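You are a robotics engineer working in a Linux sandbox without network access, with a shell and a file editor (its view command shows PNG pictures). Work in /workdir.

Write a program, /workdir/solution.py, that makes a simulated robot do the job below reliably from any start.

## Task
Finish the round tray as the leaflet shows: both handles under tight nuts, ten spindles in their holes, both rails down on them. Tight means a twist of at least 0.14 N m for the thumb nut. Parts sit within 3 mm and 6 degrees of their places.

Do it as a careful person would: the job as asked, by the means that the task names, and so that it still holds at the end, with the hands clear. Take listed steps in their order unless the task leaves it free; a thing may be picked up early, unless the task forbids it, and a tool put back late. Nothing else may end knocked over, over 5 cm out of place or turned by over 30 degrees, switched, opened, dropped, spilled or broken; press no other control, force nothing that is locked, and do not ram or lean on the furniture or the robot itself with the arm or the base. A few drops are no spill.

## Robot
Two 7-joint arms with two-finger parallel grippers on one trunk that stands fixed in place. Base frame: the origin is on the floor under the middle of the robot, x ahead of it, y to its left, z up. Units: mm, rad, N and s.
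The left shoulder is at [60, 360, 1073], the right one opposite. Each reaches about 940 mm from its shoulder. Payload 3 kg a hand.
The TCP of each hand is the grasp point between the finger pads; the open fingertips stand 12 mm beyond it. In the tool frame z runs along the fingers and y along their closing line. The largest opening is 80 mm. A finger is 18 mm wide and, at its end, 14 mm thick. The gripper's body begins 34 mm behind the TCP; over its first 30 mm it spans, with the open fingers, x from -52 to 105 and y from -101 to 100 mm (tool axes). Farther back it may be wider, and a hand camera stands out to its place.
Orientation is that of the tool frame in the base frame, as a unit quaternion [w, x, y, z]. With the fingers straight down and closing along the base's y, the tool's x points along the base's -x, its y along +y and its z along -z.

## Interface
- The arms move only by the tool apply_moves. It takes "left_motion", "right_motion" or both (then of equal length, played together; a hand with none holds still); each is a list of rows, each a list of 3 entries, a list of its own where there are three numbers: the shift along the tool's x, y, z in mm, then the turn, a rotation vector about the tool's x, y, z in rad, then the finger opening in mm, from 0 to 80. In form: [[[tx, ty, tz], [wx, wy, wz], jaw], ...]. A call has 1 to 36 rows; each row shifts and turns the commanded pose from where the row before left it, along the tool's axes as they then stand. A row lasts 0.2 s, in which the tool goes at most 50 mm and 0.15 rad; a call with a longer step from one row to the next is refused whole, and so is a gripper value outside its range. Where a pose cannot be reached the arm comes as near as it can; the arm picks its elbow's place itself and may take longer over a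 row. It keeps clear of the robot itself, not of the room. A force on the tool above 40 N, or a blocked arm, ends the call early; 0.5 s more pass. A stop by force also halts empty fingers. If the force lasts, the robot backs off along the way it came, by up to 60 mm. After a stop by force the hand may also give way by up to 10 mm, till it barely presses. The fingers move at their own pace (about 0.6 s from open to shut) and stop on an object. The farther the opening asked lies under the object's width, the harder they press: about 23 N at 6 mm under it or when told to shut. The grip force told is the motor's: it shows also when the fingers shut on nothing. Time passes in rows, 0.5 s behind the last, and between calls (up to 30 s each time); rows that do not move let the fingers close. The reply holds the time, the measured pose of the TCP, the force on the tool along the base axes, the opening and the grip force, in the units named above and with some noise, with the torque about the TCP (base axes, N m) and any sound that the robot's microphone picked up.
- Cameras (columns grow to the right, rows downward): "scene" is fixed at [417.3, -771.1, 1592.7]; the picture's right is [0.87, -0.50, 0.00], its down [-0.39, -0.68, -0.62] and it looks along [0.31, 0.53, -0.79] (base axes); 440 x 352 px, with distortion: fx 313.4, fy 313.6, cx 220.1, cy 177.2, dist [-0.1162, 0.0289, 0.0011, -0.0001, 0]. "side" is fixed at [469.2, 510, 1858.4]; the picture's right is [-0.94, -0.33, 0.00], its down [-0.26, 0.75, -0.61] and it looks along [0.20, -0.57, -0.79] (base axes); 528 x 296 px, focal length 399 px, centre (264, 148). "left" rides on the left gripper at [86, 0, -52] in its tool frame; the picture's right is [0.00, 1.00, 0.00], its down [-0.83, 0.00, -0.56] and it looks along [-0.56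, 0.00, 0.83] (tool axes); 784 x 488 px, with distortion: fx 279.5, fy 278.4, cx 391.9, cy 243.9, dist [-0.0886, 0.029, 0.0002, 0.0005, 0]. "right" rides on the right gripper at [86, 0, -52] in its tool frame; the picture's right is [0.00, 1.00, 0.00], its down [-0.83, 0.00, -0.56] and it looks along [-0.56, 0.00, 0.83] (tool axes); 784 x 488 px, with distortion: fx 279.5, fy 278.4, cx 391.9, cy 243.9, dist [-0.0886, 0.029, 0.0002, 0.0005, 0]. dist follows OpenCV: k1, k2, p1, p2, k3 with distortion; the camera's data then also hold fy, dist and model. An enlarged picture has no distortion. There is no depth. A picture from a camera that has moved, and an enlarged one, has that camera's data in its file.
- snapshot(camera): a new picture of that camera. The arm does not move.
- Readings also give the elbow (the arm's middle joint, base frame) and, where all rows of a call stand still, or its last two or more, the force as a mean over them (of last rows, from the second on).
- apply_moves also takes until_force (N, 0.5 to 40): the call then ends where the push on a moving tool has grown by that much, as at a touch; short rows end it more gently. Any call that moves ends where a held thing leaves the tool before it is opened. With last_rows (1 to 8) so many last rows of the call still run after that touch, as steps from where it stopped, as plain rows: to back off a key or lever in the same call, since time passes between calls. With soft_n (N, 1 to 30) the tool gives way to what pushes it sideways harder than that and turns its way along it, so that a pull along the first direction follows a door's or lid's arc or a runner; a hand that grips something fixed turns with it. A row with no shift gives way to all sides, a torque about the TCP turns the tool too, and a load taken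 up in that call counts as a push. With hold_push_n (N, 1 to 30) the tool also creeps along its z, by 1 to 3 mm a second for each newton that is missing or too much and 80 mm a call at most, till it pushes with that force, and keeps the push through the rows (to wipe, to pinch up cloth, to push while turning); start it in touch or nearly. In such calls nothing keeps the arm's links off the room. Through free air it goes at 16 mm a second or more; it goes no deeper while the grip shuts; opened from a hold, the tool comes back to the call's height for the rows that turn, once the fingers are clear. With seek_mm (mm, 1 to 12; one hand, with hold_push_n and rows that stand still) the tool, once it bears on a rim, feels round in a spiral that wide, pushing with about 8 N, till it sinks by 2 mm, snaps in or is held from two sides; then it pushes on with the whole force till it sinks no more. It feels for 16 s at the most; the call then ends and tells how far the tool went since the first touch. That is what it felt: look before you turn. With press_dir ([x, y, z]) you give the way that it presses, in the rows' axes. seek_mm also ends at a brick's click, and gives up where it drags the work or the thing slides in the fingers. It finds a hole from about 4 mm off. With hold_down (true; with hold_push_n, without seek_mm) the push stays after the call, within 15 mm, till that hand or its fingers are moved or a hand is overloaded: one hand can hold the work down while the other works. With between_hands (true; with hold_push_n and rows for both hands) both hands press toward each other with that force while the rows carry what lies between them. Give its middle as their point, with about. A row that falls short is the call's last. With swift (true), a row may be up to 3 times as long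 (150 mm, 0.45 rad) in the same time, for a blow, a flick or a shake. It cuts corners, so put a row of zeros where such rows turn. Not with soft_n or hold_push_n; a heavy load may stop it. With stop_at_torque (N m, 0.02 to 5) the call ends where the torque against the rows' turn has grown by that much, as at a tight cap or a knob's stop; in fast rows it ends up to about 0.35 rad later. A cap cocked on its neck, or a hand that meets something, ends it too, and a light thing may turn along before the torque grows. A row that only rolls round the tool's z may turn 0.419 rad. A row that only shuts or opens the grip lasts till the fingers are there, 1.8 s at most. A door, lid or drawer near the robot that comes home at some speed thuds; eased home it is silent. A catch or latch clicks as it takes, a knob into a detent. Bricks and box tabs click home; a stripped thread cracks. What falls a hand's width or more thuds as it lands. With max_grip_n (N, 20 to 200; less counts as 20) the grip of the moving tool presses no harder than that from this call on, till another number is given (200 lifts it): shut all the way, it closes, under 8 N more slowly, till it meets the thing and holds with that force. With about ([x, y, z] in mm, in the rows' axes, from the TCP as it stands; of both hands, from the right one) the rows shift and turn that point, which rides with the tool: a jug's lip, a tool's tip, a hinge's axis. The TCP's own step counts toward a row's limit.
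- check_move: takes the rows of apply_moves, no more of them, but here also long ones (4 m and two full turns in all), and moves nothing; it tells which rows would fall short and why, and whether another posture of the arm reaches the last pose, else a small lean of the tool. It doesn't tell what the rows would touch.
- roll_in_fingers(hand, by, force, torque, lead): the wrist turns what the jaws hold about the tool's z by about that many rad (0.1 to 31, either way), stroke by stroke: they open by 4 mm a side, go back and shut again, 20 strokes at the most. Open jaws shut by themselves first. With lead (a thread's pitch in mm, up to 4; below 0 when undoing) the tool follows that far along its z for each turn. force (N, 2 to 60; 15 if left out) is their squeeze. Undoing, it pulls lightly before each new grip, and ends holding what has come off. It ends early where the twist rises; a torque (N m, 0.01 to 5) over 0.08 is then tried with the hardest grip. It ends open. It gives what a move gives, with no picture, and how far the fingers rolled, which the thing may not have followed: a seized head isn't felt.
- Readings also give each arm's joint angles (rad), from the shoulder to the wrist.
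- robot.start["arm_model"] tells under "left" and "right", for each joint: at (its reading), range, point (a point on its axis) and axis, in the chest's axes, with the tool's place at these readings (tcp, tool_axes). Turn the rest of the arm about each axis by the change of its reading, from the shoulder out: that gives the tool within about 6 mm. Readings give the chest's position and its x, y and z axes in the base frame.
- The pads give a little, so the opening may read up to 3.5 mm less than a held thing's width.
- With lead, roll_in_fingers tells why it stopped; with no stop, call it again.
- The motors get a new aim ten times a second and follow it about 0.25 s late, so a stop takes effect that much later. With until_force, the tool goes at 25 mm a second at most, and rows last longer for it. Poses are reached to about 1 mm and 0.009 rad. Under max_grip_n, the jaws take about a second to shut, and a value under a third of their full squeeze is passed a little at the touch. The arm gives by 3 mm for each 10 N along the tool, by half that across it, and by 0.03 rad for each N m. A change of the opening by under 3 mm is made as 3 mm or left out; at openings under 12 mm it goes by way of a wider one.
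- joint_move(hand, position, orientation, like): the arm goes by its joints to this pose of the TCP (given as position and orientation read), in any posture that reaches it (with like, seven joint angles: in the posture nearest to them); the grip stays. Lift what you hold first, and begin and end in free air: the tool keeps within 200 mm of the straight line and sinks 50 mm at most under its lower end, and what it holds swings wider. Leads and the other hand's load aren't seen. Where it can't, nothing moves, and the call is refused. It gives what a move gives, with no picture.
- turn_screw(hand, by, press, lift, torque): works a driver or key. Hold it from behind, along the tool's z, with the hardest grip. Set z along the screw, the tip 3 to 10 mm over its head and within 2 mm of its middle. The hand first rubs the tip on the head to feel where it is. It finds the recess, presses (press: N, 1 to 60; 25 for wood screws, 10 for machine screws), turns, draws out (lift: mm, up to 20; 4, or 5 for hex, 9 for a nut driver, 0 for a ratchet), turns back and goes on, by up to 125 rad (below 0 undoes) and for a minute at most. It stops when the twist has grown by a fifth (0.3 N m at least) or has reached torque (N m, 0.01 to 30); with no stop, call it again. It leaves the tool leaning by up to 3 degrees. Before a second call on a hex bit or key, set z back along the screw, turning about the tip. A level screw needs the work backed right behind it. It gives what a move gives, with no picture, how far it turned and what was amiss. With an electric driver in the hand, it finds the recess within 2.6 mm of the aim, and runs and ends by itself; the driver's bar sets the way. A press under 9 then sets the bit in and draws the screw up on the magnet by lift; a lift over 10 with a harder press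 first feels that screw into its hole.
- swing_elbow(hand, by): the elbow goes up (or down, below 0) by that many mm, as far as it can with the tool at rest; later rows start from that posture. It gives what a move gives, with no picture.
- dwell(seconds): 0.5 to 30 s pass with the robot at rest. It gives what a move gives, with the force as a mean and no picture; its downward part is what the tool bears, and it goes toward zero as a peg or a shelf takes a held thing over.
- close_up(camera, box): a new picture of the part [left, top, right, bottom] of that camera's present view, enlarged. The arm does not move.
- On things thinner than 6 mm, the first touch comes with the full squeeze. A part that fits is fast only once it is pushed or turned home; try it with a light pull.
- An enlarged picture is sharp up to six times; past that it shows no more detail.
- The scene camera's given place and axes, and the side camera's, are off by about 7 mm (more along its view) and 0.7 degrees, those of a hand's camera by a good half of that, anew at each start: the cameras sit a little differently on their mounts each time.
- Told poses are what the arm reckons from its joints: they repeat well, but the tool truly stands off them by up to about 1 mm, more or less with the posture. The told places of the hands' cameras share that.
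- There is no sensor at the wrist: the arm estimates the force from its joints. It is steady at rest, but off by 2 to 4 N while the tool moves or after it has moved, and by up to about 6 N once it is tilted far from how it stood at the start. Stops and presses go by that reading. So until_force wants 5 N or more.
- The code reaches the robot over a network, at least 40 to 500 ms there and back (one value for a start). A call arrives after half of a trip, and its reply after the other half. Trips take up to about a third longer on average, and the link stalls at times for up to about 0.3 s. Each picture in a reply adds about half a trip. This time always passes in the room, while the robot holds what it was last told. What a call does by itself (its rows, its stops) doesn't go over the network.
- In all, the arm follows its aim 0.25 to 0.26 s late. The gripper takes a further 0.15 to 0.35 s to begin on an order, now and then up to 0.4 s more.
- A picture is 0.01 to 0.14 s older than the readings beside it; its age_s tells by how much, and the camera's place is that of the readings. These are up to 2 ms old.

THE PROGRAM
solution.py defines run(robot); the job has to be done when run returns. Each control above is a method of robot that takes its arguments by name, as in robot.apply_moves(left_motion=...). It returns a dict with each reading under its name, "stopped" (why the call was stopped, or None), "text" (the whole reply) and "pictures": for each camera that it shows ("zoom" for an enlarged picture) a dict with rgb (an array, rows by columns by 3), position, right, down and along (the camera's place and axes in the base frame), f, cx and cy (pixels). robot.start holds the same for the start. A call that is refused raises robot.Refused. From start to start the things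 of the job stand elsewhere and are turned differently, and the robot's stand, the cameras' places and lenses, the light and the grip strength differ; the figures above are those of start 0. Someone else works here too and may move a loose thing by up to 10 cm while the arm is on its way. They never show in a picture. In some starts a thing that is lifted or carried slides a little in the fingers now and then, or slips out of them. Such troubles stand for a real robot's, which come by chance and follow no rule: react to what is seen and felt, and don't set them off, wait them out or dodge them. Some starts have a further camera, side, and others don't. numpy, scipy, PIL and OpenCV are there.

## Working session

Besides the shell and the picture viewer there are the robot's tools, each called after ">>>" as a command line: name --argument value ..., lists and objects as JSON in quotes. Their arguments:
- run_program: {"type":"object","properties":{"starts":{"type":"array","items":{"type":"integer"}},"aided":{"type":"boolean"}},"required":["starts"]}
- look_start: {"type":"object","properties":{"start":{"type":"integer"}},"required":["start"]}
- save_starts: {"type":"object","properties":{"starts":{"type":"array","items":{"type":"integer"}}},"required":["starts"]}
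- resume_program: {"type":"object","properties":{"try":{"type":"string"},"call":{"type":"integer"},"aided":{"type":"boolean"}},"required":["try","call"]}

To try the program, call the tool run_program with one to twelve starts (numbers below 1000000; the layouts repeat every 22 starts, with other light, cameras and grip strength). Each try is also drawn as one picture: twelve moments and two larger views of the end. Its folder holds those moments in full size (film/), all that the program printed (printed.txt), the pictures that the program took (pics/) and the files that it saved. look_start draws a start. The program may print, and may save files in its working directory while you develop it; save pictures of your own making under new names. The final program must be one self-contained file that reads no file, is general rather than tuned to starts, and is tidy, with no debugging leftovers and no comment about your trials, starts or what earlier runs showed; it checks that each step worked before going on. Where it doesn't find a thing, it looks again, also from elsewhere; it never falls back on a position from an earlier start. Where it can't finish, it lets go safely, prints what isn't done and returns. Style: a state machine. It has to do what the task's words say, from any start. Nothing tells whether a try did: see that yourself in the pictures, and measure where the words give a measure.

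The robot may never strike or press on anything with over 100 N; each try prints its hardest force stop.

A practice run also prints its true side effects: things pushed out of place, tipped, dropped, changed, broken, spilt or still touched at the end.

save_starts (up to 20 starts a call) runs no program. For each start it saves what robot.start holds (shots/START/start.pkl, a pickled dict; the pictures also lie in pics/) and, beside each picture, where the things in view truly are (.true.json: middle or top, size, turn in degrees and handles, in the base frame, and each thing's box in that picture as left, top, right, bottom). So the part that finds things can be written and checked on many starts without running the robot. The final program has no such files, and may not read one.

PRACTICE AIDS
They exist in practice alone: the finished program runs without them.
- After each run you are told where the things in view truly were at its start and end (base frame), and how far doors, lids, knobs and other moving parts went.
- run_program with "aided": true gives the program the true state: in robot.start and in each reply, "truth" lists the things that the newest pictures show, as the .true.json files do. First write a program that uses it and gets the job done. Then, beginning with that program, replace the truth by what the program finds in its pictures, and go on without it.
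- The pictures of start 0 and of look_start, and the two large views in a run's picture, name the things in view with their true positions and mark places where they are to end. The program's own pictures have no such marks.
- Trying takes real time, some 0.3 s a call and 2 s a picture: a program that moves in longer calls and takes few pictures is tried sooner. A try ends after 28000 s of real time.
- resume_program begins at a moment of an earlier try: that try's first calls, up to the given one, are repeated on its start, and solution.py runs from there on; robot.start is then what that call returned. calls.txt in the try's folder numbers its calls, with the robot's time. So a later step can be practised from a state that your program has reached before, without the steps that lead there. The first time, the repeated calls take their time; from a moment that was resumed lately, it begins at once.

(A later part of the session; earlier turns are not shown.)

View /tmp/m0.png

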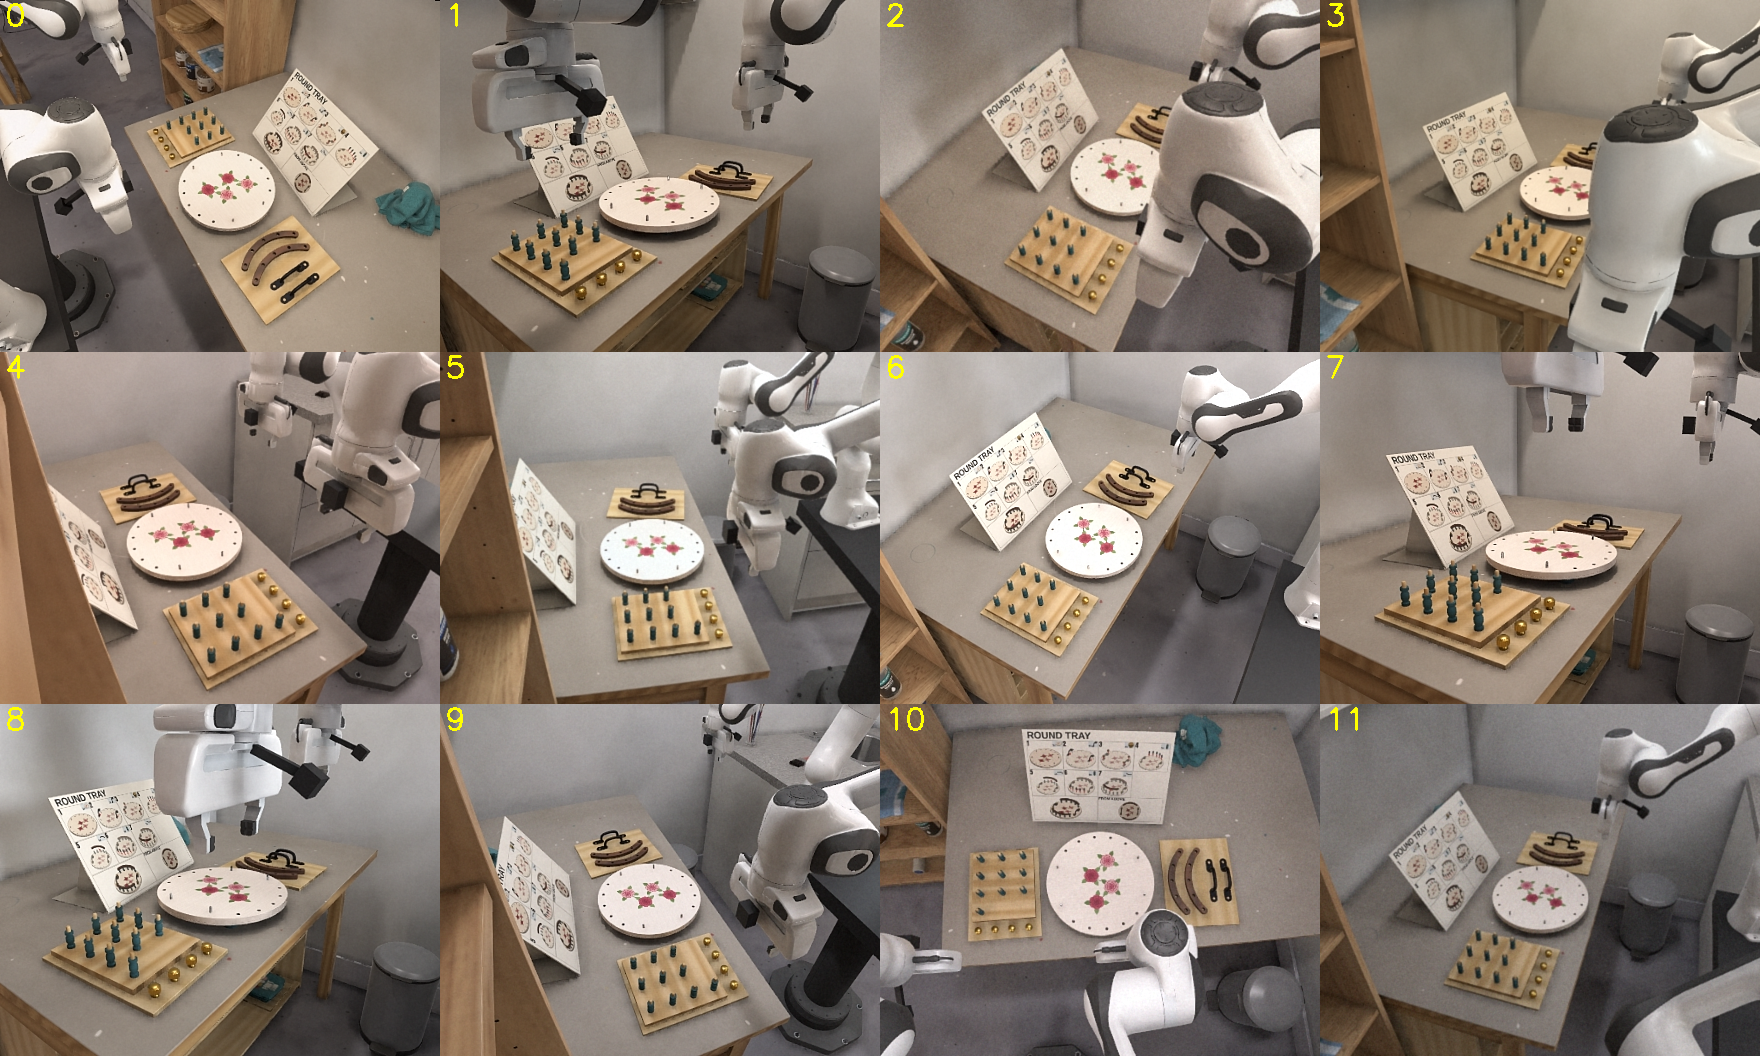

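View /tmp/m1.png

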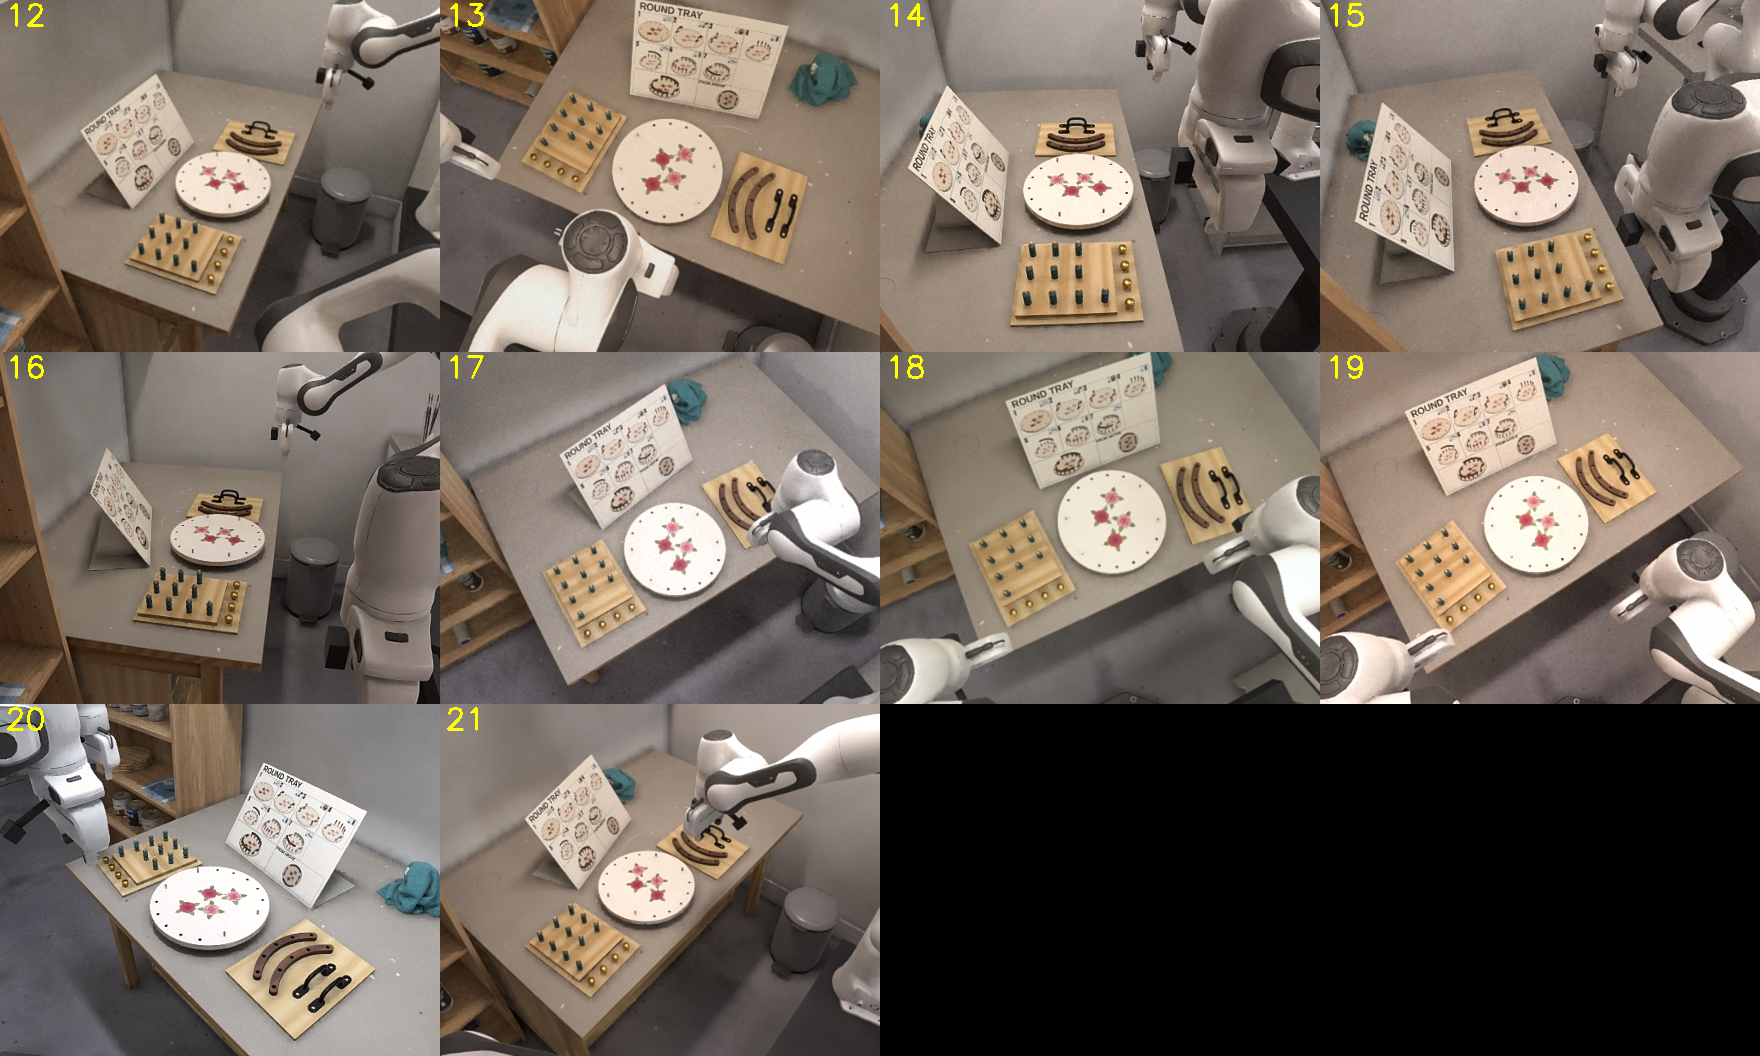

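```bash
cd /workdir; mkdir -p dev; cat > dev/base.py <<'E'
import numpy as np, cv2, pickle
from scipy.spatial.transform import Rotation as Rot

def qmat(q): return Rot.from_quat([q[1],q[2],q[3],q[0]]).as_matrix()
def down(yaw=0.0, pitch=0.0):
    R0=np.diag([-1.,1.,-1.])
    return Rot.from_euler('z',yaw).as_matrix()@R0@Rot.from_euler('y',pitch).as_matrix()

class Arm:
    def __init__(s,robot,side):
        s.r=robot; s.side=side; s.upd(robot.start); s.jaw=80.
    def upd(s,rep):
        s.rep=rep
        s.p=np.array(rep[s.side+'_position'],float); s.R=qmat(rep[s.side+'_orientation'])
        s.f=np.array(rep[s.side+'_ft_force']); s.t=np.array(rep[s.side+'_ft_torque']); s.w=rep[s.side+'_width']
    def rows(s,p,R,jaw,step=40,rstep=0.13):
        p=np.array(p,float)
        rv=Rot.from_matrix(s.R.T@R).as_rotvec()
        n=int(max(1,np.ceil(np.linalg.norm(p-s.p)/step),np.ceil(np.linalg.norm(rv)/rstep)))
        rows=[];Rc=s.R
        for i in range(n):
            rows.append([list(map(float,Rc.T@(p-s.p)/n)),list(map(float,rv/n)),float(jaw)])
            Rc=Rc@Rot.from_rotvec(rv/n).as_matrix()
        return rows
    def go(s,p,R=None,jaw=None,step=40,**kw):
        if R is None:R=s.R
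        if jaw is not None:s.jaw=jaw
        rows=s.rows(p,R,s.jaw,step)
        for i in range(0,len(rows),36):
            rep=s.r.apply_moves(**{s.side+'_motion':rows[i:i+36]},**kw)
            s.upd(rep)
        print(s.side,'go',np.round(p,1),'->',s.p,'rot err',np.round(Rot.from_matrix(s.R.T@R).as_rotvec(),3),'f',s.f,'t',s.t,'w',s.w,rep['stopped'],list(rep['pictures']),rep['clock'])
        return rep
E
cat > dev/p1.py <<'E'
def run(robot):
    R=Arm(robot,'right'); L=Arm(robot,'left')
    print(robot.start.get('truth'))
    L.go([500,300,1050],down())
    rep=R.go([720,-265,1050],down(0,-0.3))
    print(rep['text'])
    rep=robot.snapshot(camera='right')
    print(rep['text'])
    rep=R.go([750,-265,1000],down(0,-0.6))
    rep=robot.snapshot(camera='right')
    print(rep.get('truth'))
    rep=R.go([760,-265,900],down(0,0))
    rep=robot.snapshot(camera='right')
    rep=R.go([760,-570,900],down(0,0))
    rep=robot.snapshot(camera='right')
    R.go([600,-400,1000])
    rep=L.go([730,30,900],down(0,0))
    rep=robot.snapshot(camera='left')
    print(rep.get('truth'))
E
cat dev/base.py dev/p1.py > solution.py
```

```text
(no output)
```

>>> run_program --starts '[0]' --aided true

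```text
start 0: the program ran to its end; ended at 19 s after 12 calls; force stops 0; side effects: none; picture: runs/003_start0/film.png
truly, at the start (base frame, mm): rose tray board middle [757.0, -256.0, 747.0], turned -87.0 degrees; spindle middle [872.0, 112.0, 758.0], turned -89.0 degrees; spindle middle [874.0, 47.0, 758.0], turned -89.0 degrees; spindle middle [875.0, -18.0, 758.0], turned -89.0 degrees; spindle middle [817.0, 111.0, 758.0], turned -89.0 degrees; spindle middle [819.0, 46.0, 758.0], turned -89.0 degrees; spindle middle [820.0, -19.0, 758.0], turned -89.0 degrees; spindle middle [762.0, 109.0, 758.0], turned -89.0 degrees; spindle middle [764.0, 44.0, 758.0], turned -89.0 degrees; spindle middle [765.0, -21.0, 758.0], turned -89.0 degrees; spindle middle [707.0, 108.0, 758.0], turned -89.0 degrees; curved rail middle [760.0, -493.0, 736.0], turned 4.0 degrees; bow handle middle [767.0, -600.0, 748.0], turned -86.0 degrees; curved rail middle [764.0, -545.0, 736.0], turned 4.0 degrees; bow handle middle [770.0, -645.0, 748.0], turned -86.0 degrees; thumb nut middle [654.0, 117.0, 739.0], turned 1.0 degrees
truly, at the end (base frame, mm): rose tray board middle [757.0, -256.0, 747.0], turned -87.0 degrees; spindle middle [872.0, 112.0, 758.0], turned -89.0 degrees; spindle middle [874.0, 47.0, 758.0], turned -89.0 degrees; spindle middle [875.0, -18.0, 758.0], turned -89.0 degrees; spindle middle [817.0, 111.0, 758.0], turned -89.0 degrees; spindle middle [819.0, 46.0, 758.0], turned -89.0 degrees; spindle middle [820.0, -19.0, 758.0], turned -89.0 degrees; spindle middle [762.0, 109.0, 758.0], turned -89.0 degrees; spindle middle [764.0, 44.0, 758.0], turned -89.0 degrees; spindle middle [765.0, -21.0, 758.0], turned -89.0 degrees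; spindle middle [707.0, 108.0, 758.0], turned -89.0 degrees; curved rail middle [760.0, -493.0, 736.0], turned 4.0 degrees; bow handle middle [767.0, -600.0, 748.0], turned -86.0 degrees; curved rail middle [764.0, -545.0, 736.0], turned 4.0 degrees; bow handle middle [770.0, -645.0, 748.0], turned -86.0 degrees; thumb nut middle [654.0, 117.0, 739.0], turned 1.0 degrees
right go [ 600 -400 1000] -> [ 599.8 -401.2  998.9] rot err [ 0.    -0.    -0.002] f [-0.8  0.   0.4] t [-0.03 -0.22 -0.02] w 79.9 None [] 15.3
left go [730  30 900] -> [729.   30.  897.7] rot err [ 0.004 -0.008  0.002] f [ 0.4  0.2 -1.5] t [ 0.08  0.25 -0.07] w 79.9 None [] 18.1
[{'name': 'rose tray board', 'centre': [757.0, -256.0, 747.0], 'size': [320.0, 320.0, 54.0], 'yaw': -87.0, 'tilt': 0, 'foot_top_z': [720.0, 774.0]}, {'name': 'spindle', 'centre': [872.0, 112.0, 758.0], 'size': [16.0, 16.0, 56.0], 'yaw': -89.0, 'tilt': 0, 'foot_top_z': [730.0, 786.0]}, {'name': 'spindle', 'centre': [874.0, 47.0, 758.0], 'size': [16.0, 16.0, 56.0], 'yaw': -89.0, 'tilt': 0, 'foot_top_z': [730.0, 786.0]}, {'name': 'spindle', 'centre': [875.0, -18.0, 758.0], 'size': [16.0, 16.0, 56.0], 'yaw': -89.0, 'tilt': 0, 'foot_top_z': [730.0, 786.0]}, {'name': 'spindle', 'centre': [817.0, 111.0, 758.0], 'size': [16.0, 16.0, 56.0], 'yaw': -89.0, 'tilt': 0, 'foot_top_z': [730.0, 786.0]}, {'name': 'spindle', 'centre': [819.0, 46.0, 758.0], 'size': [16.0, 16.0, 56.0], 'yaw': -89.0, 'tilt': 0, 'foot_top_z': [730.0, 786.0]}, {'name': 'spindle', 'centre': [820.0, -19.0, 758.0], 'size': [16.0, 16.0, 56.0], 'yaw': -89.0, 'tilt': 0, 'foot_top_z': [730.0, 786.0]}, {'name': 'spindle', 'centre': [762.0, 109.0, 758.0], 'size': [16.0, 16.0, 56.0], 'yaw': -89.0, 'tilt': 0, 'foot_top_z': [730.0, 786.0]}, {'name': 'spindle', 'centre': [764.0, 44.0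, 758.0], 'size': [16.0, 16.0, 56.0], 'yaw': -89.0, 'tilt': 0, 'foot_top_z': [730.0, 786.0]}, {'name': 'spindle', 'centre': [765.0, -21.0, 758.0], 'size': [16.0, 16.0, 56.0], 'yaw': -89.0, 'tilt': 0, 'foot_top_z': [730.0, 786.0]}, {'name': 'spindle', 'centre': [707.0, 108.0, 758.0], 'size': [16.0, 16.0, 56.0], 'yaw': -89.0, 'tilt': 0, 'foot_top_z': [730.0, 786.0]}, {'name': 'curved rail', 'centre': [760.0, -493.0, 736.0], 'size': [211.0, 57.0, 14.0], 'yaw': 4.0, 'tilt': 0, 'foot_top_z': [729.0, 743.0]}, {'name': 'bow handle', 'centre': [767.0, -600.0, 748.0], 'size': [22.0, 139.0, 39.0], 'yaw': -86.0, 'tilt': 0, 'foot_top_z': [729.0, 768.0]}, {'name': 'curved rail', 'centre': [764.0, -545.0, 736.0], 'size': [211.0, 57.0, 14.0], 'yaw': 4.0, 'tilt': 0, 'foot_top_z': [729.0, 743.0]}, {'name': 'bow handle', 'centre': [770.0, -645.0, 748.0], 'size': [22.0, 139.0, 39.0], 'yaw': -86.0, 'tilt': 0, 'foot_top_z': [729.0, 768.0]}, {'name': 'thumb nut', 'centre': [654.0, 117.0, 739.0], 'size': [20.0, 20.0, 21.0], 'yaw': 1.0, 'tilt': 0, 'foot_top_z': [729.0, 750.0]}]
```

```bash
cd /workdir; ls -R runs/003_start0 | head -60; cut -c1-600 runs/003_start0/printed.txt; cat runs/003_start0/calls.txt | cut -c1-200
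```

```text
runs/003_start0:
calls.txt
film
film.png
pics
printed.txt
solution.py

runs/003_start0/film:
00_0s.png
01_0s.png
02_6s.png
03_6s.png
04_6s.png
05_12s.png
06_12s.png
07_18s.png
08_18s.png
09_18s.png
10_19s.png
11_19s.png

runs/003_start0/pics:
000_left.json
000_left.png
000_right.json
000_right.png
000_scene.json
000_scene.png
000_side.json
000_side.png
003_right.json
003_right.png
006_right.json
006_right.png
008_right.json
008_right.png
011_right.json
011_right.png
015_left.json
015_left.png
[{'name': 'rose tray board', 'centre': [757.0, -256.0, 747.0], 'size': [320.0, 320.0, 54.0], 'yaw': -87.0, 'tilt': 0, 'foot_top_z': [720.0, 774.0]}, {'name': 'spindle', 'centre': [872.0, 112.0, 758.0], 'size': [16.0, 16.0, 56.0], 'yaw': -89.0, 'tilt': 0, 'foot_top_z': [730.0, 786.0]}, {'name': 'spindle', 'centre': [874.0, 47.0, 758.0], 'size': [16.0, 16.0, 56.0], 'yaw': -89.0, 'tilt': 0, 'foot_top_z': [730.0, 786.0]}, {'name': 'spindle', 'centre': [875.0, -18.0, 758.0], 'size': [16.0, 16.0, 56.0], 'yaw': -89.0, 'tilt': 0, 'foot_top_z': [730.0, 786.0]}, {'name': 'spindle', 'centre': [817.0, 111
left go [ 500  300 1050] -> [ 499.6  300.6 1049.7] rot err [-0.004  0.004  0.   ] f [-0.7  0.8 -0.3] t [ 0.09 -0.08 -0.07] w 79.9 None [] 1.9
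right go [ 720 -265 1050] -> [ 719.9 -264.6 1050.2] rot err [ 0.001 -0.003  0.006] f [-1.  -0.3  1.6] t [-0.05 -0.26 -0.04] w 79.9 None [] 4.3
clock: 4.3
left_position: [499.7, 299.8, 1049.8]
left_orientation: [0.002, -0.001, 1.0, -0.001]
left_ft_force: [-2.1, 0.4, -0.9]
left_ft_torque: [-0.03, 0.01, -0.15]
left_width: 79.9
left_grip_force: 0.1
left_joint angles: [0.209, -0.288, -0.07, 2.442, -0.023, 0.984, 0.155]
left_elbow: [51.0, 368.2, 1399.1]
right_position: [719.9, -264.6, 1050.2]
right_orientation: [0.148, -0.003, 0.989, 0.0]
right_ft_force: [-1.0, -0.3, 1.6]
right_ft_torque: [-0.05, -0.26, -0.04]
right_width: 79.9
right_grip_force: 0.0
right_joint angles: [0.026, 0.241, 0.131, 1.901, -0.113, 0.71, 0.22]
right_elbow: [215.1, -344.9, 1360.1]
right joints allow a turn about the tool's z of: [1.92, -4.014]
chest position: [-0.3, 0.2, 1073.0]
chest axes: [[1.0, 0.0001, 0.0002], [-0.0001, 1.0, 0.0], [-0.0002, 0.0, 1.0]]
taken
right go [ 750 -265 1000] -> [ 750.3 -264.7 1000.3] rot err [-0.005  0.003 -0.003] f [-1.5 -0.4  3.2] t [ 0.04 -0.07  0.01] w 79.9 None [] 6.0
[{'name': 'rose tray board', 'centre': [757.0, -256.0, 747.0], 'size': [320.0, 320.0, 54.0], 'yaw': -87.0, 'tilt': 0, 'foot_top_z': [720.0, 774.0]}, {'name': 'spindle', 'centre': [872.0, 112.0, 758.0], 'size': [16.0, 16.0, 56.0], 'yaw': -89.0, 'tilt': 0, 'foot_top_z': [730.0, 786.0]}, {'name': 'spindle', 'centre': [874.0, 47.0, 758.0], 'size': [16.0, 16.0, 56.0], 'yaw': -89.0, 'tilt': 0, 'foot_top_z': [730.0, 786.0]}, {'name': 'spindle', 'centre': [875.0, -18.0, 758.0], 'size': [16.0, 16.0, 56.0], 'yaw': -89.0, 'tilt': 0, 'foot_top_z': [730.0, 786.0]}, {'name': 'spindle', 'centre': [817.0, 111
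right go [ 760 -265  900] -> [ 759.8 -264.5  900.4] rot err [0.004 0.002 0.006] f [-0.6 -0.7  1.2] t [ 0.11 -0.18  0.03] w 79.9 None [] 8.4
right go [ 760 -570  900] -> [ 759.6 -568.7  900.2] rot err [ 0.    -0.004 -0.002] f [-0.3 -1.1  0.9] t [ 0.09 -0.02 -0.05] w 79.9 None [] 12.0
right go [ 600 -400 1000] -> [ 599.8 -401.2  998.9] rot err [ 0.    -0.    -0.002] f [-0.8  0.   0.4] t [-0.03 -0.22 -0.02] w 79.9 None [] 15.3
left go [730  30 900] -> [729.   30.  897.7] rot err [ 0.004 -0.008  0.002] f [ 0.4  0.2 -1.5] t [ 0.08  0.25 -0.07] w 79.9 None [] 18.1
[{'name': 'rose tray board', 'centre': [757.0, -256.0, 747.0], 'size': [320.0, 320.0, 54.0], 'yaw': -87.0, 'tilt': 0, 'foot_top_z': [720.0, 774.0]}, {'name': 'spindle', 'centre': [872.0, 112.0, 758.0], 'size': [16.0, 16.0, 56.0], 'yaw': -89.0, 'tilt': 0, 'foot_top_z': [730.0, 786.0]}, {'name': 'spindle', 'centre': [874.0, 47.0, 758.0], 'size': [16.0, 16.0, 56.0], 'yaw': -89.0, 'tilt': 0, 'foot_top_z': [730.0, 786.0]}, {'name': 'spindle', 'centre': [875.0, -18.0, 758.0], 'size': [16.0, 16.0, 56.0], 'yaw': -89.0, 'tilt': 0, 'foot_top_z': [730.0, 786.0]}, {'name': 'spindle', 'centre': [817.0, 111
1 1.9 s apply_moves
2 4.3 s apply_moves
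3 4.5 s snapshot
4 6.0 s apply_moves
5 6.3 s snapshot
6 8.4 s apply_moves
7 8.6 s snapshot
8 12.0 s apply_moves
9 12.3 s snapshot
10 15.3 s apply_moves
11 18.1 s apply_moves
12 18.4 s snapshot
```

View /workdir/runs/003_start0/film.png

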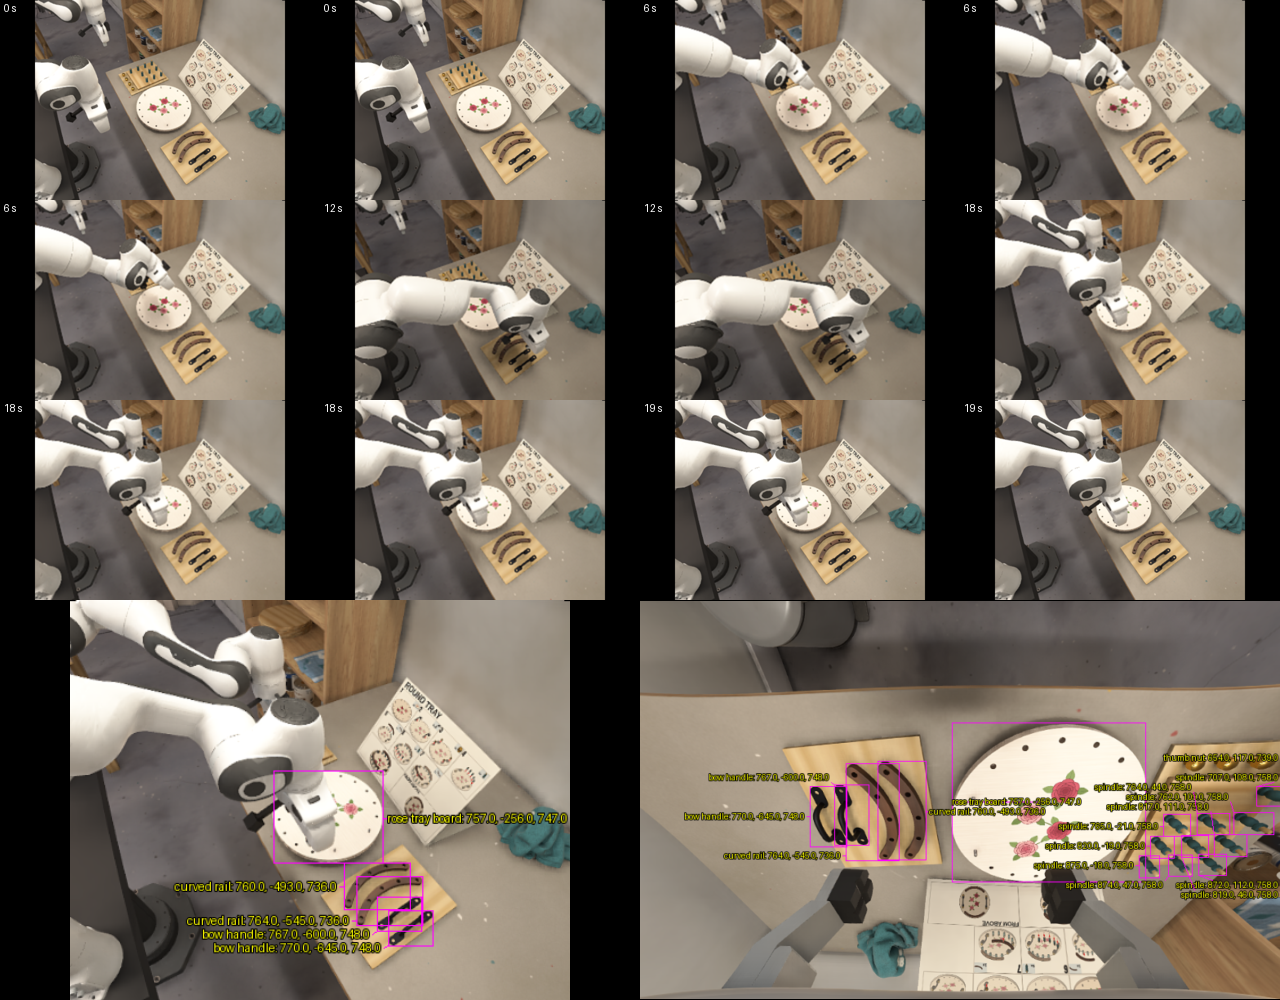

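View /workdir/runs/003_start0/pics/006_right.png

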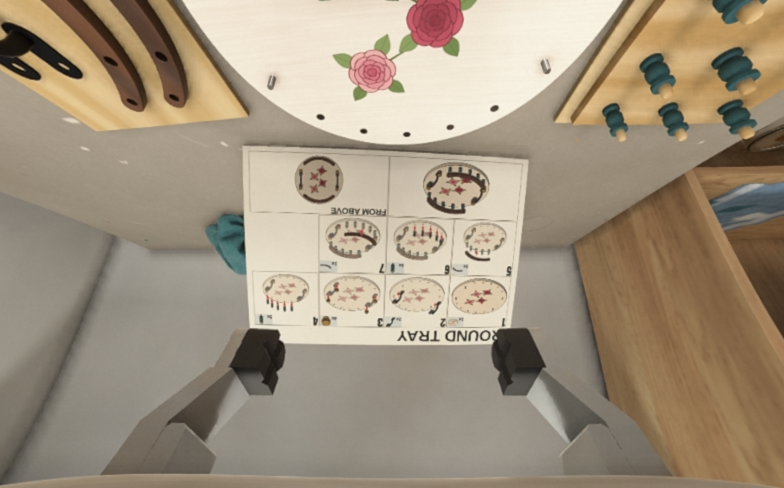

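View /workdir/runs/003_start0/pics/008_right.png

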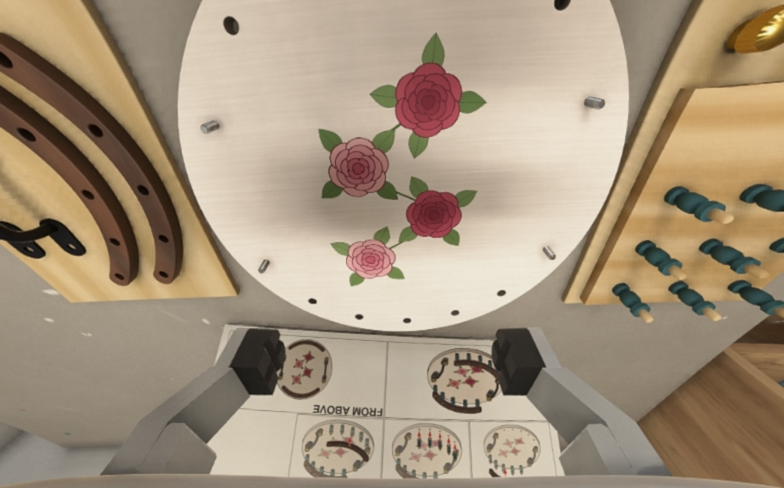

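View /workdir/runs/003_start0/pics/011_right.png

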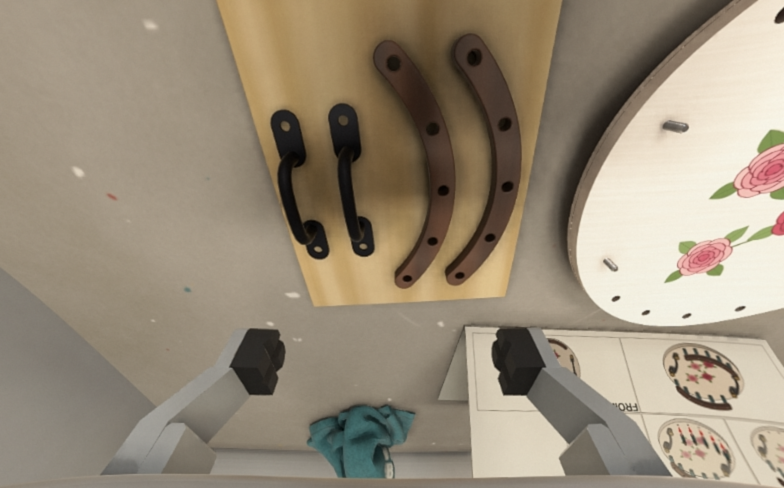

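View /workdir/runs/003_start0/pics/015_left.png

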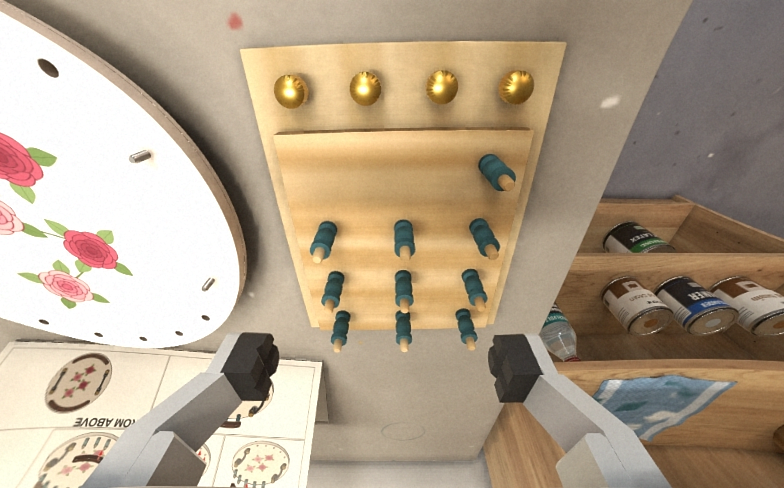

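```bash
cd /workdir; cat > dev/p1.py <<'E'
def run(robot):
    R=Arm(robot,'right'); L=Arm(robot,'left')
    L.go([500,300,1050],down())
    rep=R.go([750,-265,1000],down(0,-0.6))
    for box in ([235,140,535,350],[385,265,525,335],[245,265,385,335],[385,210,525,280],[245,210,385,280],[385,150,525,220],[245,150,385,220]):
        rep=robot.close_up(camera='right',box=box)
        z=rep['pictures']['zoom']; print({k:(v.shape if k=='rgb' else v) for k,v in z.items()}); print(rep['text'])
    rep=R.go([700,-450,800],down(-1.57,-0.5))
    rep=robot.snapshot(camera='right')
    rep=robot.close_up(camera='right',box=[250,100,530,330])
    R.go([700,-450,950],down(0,0))
    R.go([600,-400,1000])
    rep=L.go([560,80,850],down(0,-0.5))
    rep=L.go([590,80,760],down(0,-0.8))
    rep=robot.snapshot(camera='left')
    rep=robot.close_up(camera='left',box=[350,100,630,330])
E
cat dev/base.py dev/p1.py > solution.py
```

```text
(no output)
```

>>> run_program --starts '[0]' --aided true

```text
start 0: the program ran to its end; ended at 22 s after 18 calls; force stops 0; side effects: none; picture: runs/004_start0/film.png
truly, at the start (base frame, mm): rose tray board middle [757.0, -256.0, 747.0], turned -87.0 degrees; spindle middle [872.0, 112.0, 758.0], turned -89.0 degrees; spindle middle [874.0, 47.0, 758.0], turned -89.0 degrees; spindle middle [875.0, -18.0, 758.0], turned -89.0 degrees; spindle middle [817.0, 111.0, 758.0], turned -89.0 degrees; spindle middle [819.0, 46.0, 758.0], turned -89.0 degrees; spindle middle [820.0, -19.0, 758.0], turned -89.0 degrees; spindle middle [762.0, 109.0, 758.0], turned -89.0 degrees; spindle middle [764.0, 44.0, 758.0], turned -89.0 degrees; spindle middle [765.0, -21.0, 758.0], turned -89.0 degrees; spindle middle [707.0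, 108.0, 758.0], turned -89.0 degrees; curved rail middle [760.0, -493.0, 736.0], turned 4.0 degrees; bow handle middle [767.0, -600.0, 748.0], turned -86.0 degrees; curved rail middle [764.0, -545.0, 736.0], turned 4.0 degrees; bow handle middle [770.0, -645.0, 748.0], turned -86.0 degrees; thumb nut middle [654.0, 117.0, 739.0], turned 1.0 degrees
truly, at the end (base frame, mm): rose tray board middle [757.0, -256.0, 747.0], turned -87.0 degrees; spindle middle [872.0, 112.0, 758.0], turned -89.0 degrees; spindle middle [874.0, 47.0, 758.0], turned -89.0 degrees; spindle middle [875.0, -18.0, 758.0], turned -89.0 degrees; spindle middle [817.0, 111.0, 758.0], turned -89.0 degrees; spindle middle [819.0, 46.0, 758.0], turned -89.0 degrees; spindle middle [820.0, -19.0, 758.0], turned -89.0 degrees; spindle middle [762.0, 109.0, 758.0], turned -89.0 degrees; spindle middle [764.0, 44.0, 758.0], turned -89.0 degrees; spindle middle [765.0, -21.0, 758.0], turned -89.0 degrees; spindle middle [707.0, 108.0, 758.0], turned -89.0 degrees; curved rail middle [760.0, -493.0, 736.0], turned 4.0 degrees; bow handle middle [767.0, -600.0, 748.0], turned -86.0 degrees; curved rail middle [764.0, -545.0, 736.0], turned 4.0 degrees; bow handle middle [770.0, -645.0, 748.0], turned -86.0 degrees; thumb nut middle [654.0, 117.0, 739.0], turned 1.0 degrees
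.0e+00,  3.0e-04]), 'down': array([3.642e-01, 9.000e-04, 9.313e-01]), 'along': array([ 0.9313,  0.0031, -0.3642]), 'f': 1525.1, 'cx': 37.9, 'cy': -70.1, 'age_s': 0.038, 'rgb': (488, 784, 3)}
5.46 times; it has an f, cx and cy of its own
{'position': array([ 648.3, -264.6,  994. ]), 'right': array([-3.2e-03,  1.0e+00,  3.0e-04]), 'down': array([3.641e-01, 9.000e-04, 9.313e-01]), 'along': array([ 0.9313,  0.0031, -0.3641]), 'f': 1512.3, 'cx': 821.2, 'cy': -68.7, 'age_s': 0.023, 'rgb': (488, 784, 3)}
5.41 times; it has an f, cx and cy of its own
{'position': array([ 648.3, -264.6,  994.1]), 'right': array([-3.1e-03,  1.0e+00,  3.0e-04]), 'down': array([3.641e-01, 9.000e-04, 9.313e-01]), 'along': array([ 0.9313,  0.003 , -0.3641]), 'f': 1535.4, 'cx': 37.7, 'cy': 238.2, 'age_s': 0.021, 'rgb': (488, 784, 3)}
5.49 times; it has an f, cx and cy of its own
{'position': array([ 648.3, -264.6,  994.1]), 'right': array([-3.1e-03,  1.0e+00,  2.0e-04]), 'down': array([3.641e-01, 9.000e-04, 9.313e-01]), 'along': array([ 0.9313,  0.003 , -0.3641]), 'f': 1523.3, 'cx': 821.4, 'cy': 238.2, 'age_s': 0.039, 'rgb': (488, 784, 3)}
5.45 times; it has an f, cx and cy of its own
{'position': array([ 648.3, -264.6,  994.1]), 'right': array([-3.1e-03,  1.0e+00,  3.0e-04]), 'down': array([3.641e-01, 9.000e-04, 9.313e-01]), 'along': array([ 0.9313,  0.003 , -0.3641]), 'f': 1523.3, 'cx': 37.9, 'cy': 573.9, 'age_s': 0.04, 'rgb': (488, 784, 3)}
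5.45 times; it has an f, cx and cy of its own
{'position': array([ 648.3, -264.6,  994.1]), 'right': array([-3.1e-03,  1.0e+00,  3.0e-04]), 'down': array([3.642e-01, 9.000e-04, 9.313e-01]), 'along': array([ 0.9313,  0.003 , -0.3642]), 'f': 1510.5, 'cx': 821.1, 'cy': 572.6, 'age_s': 0.015, 'rgb': (488, 784, 3)}
5.40 times; it has an f, cx and cy of its own
right go [ 700 -450  800] -> [ 700.6 -449.2  799.3] rot err [ 0.003  0.002 -0.004] f [-0.5  0.2  1.1] t [ 0.24 -0.16  0.02] w 79.9 None [] 10.8
right go [ 700 -450  950] -> [ 700.2 -450.4  950.4] rot err [ 0.006 -0.004  0.002] f [-0.8 -0.5  1.6] t [ 0.03 -0.21 -0.06] w 79.9 None [] 15.1
right go [ 600 -400 1000] -> [ 599.9 -400.6  999.9] rot err [ 0.     0.002 -0.002] f [ 0.5 -0.8  1.4] t [ 0.11 -0.3   0.07] w 79.9 None [] 16.8
left go [560  80 850] -> [559.1  80.2 849.5] rot err [ 0.009 -0.005  0.002] f [-1.2 -0.2  0.2] t [-0.03  0.06  0.01] w 79.9 None [] 19.2
left go [590  80 760] -> [590.6  79.1 760.6] rot err [-0.007 -0.003 -0.006] f [-0.3 -0.8  1.6] t [ 0.    0.31 -0.08] w 79.9 None [] 21.5
```

```bash
cd /workdir/runs/004_start0/pics; ls *.png; python3 - <<'E'
import cv2,glob,numpy as np
fs=sorted(glob.glob('*zoom*.png'))
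im=[cv2.imread(f)[::-1,::-1] for f in fs[1:7]]
cv2.imwrite('/tmp/leaf.png',np.vstack([np.hstack(im[i:i+2]) for i in (0,2,4)]))
E
```

```text
000_left.png
000_right.png
000_scene.png
000_side.png
003_zoom.png
004_zoom.png
006_zoom.png
007_zoom.png
008_zoom.png
009_zoom.png
010_zoom.png
013_right.png
014_zoom.png
020_left.png
021_zoom.png
```

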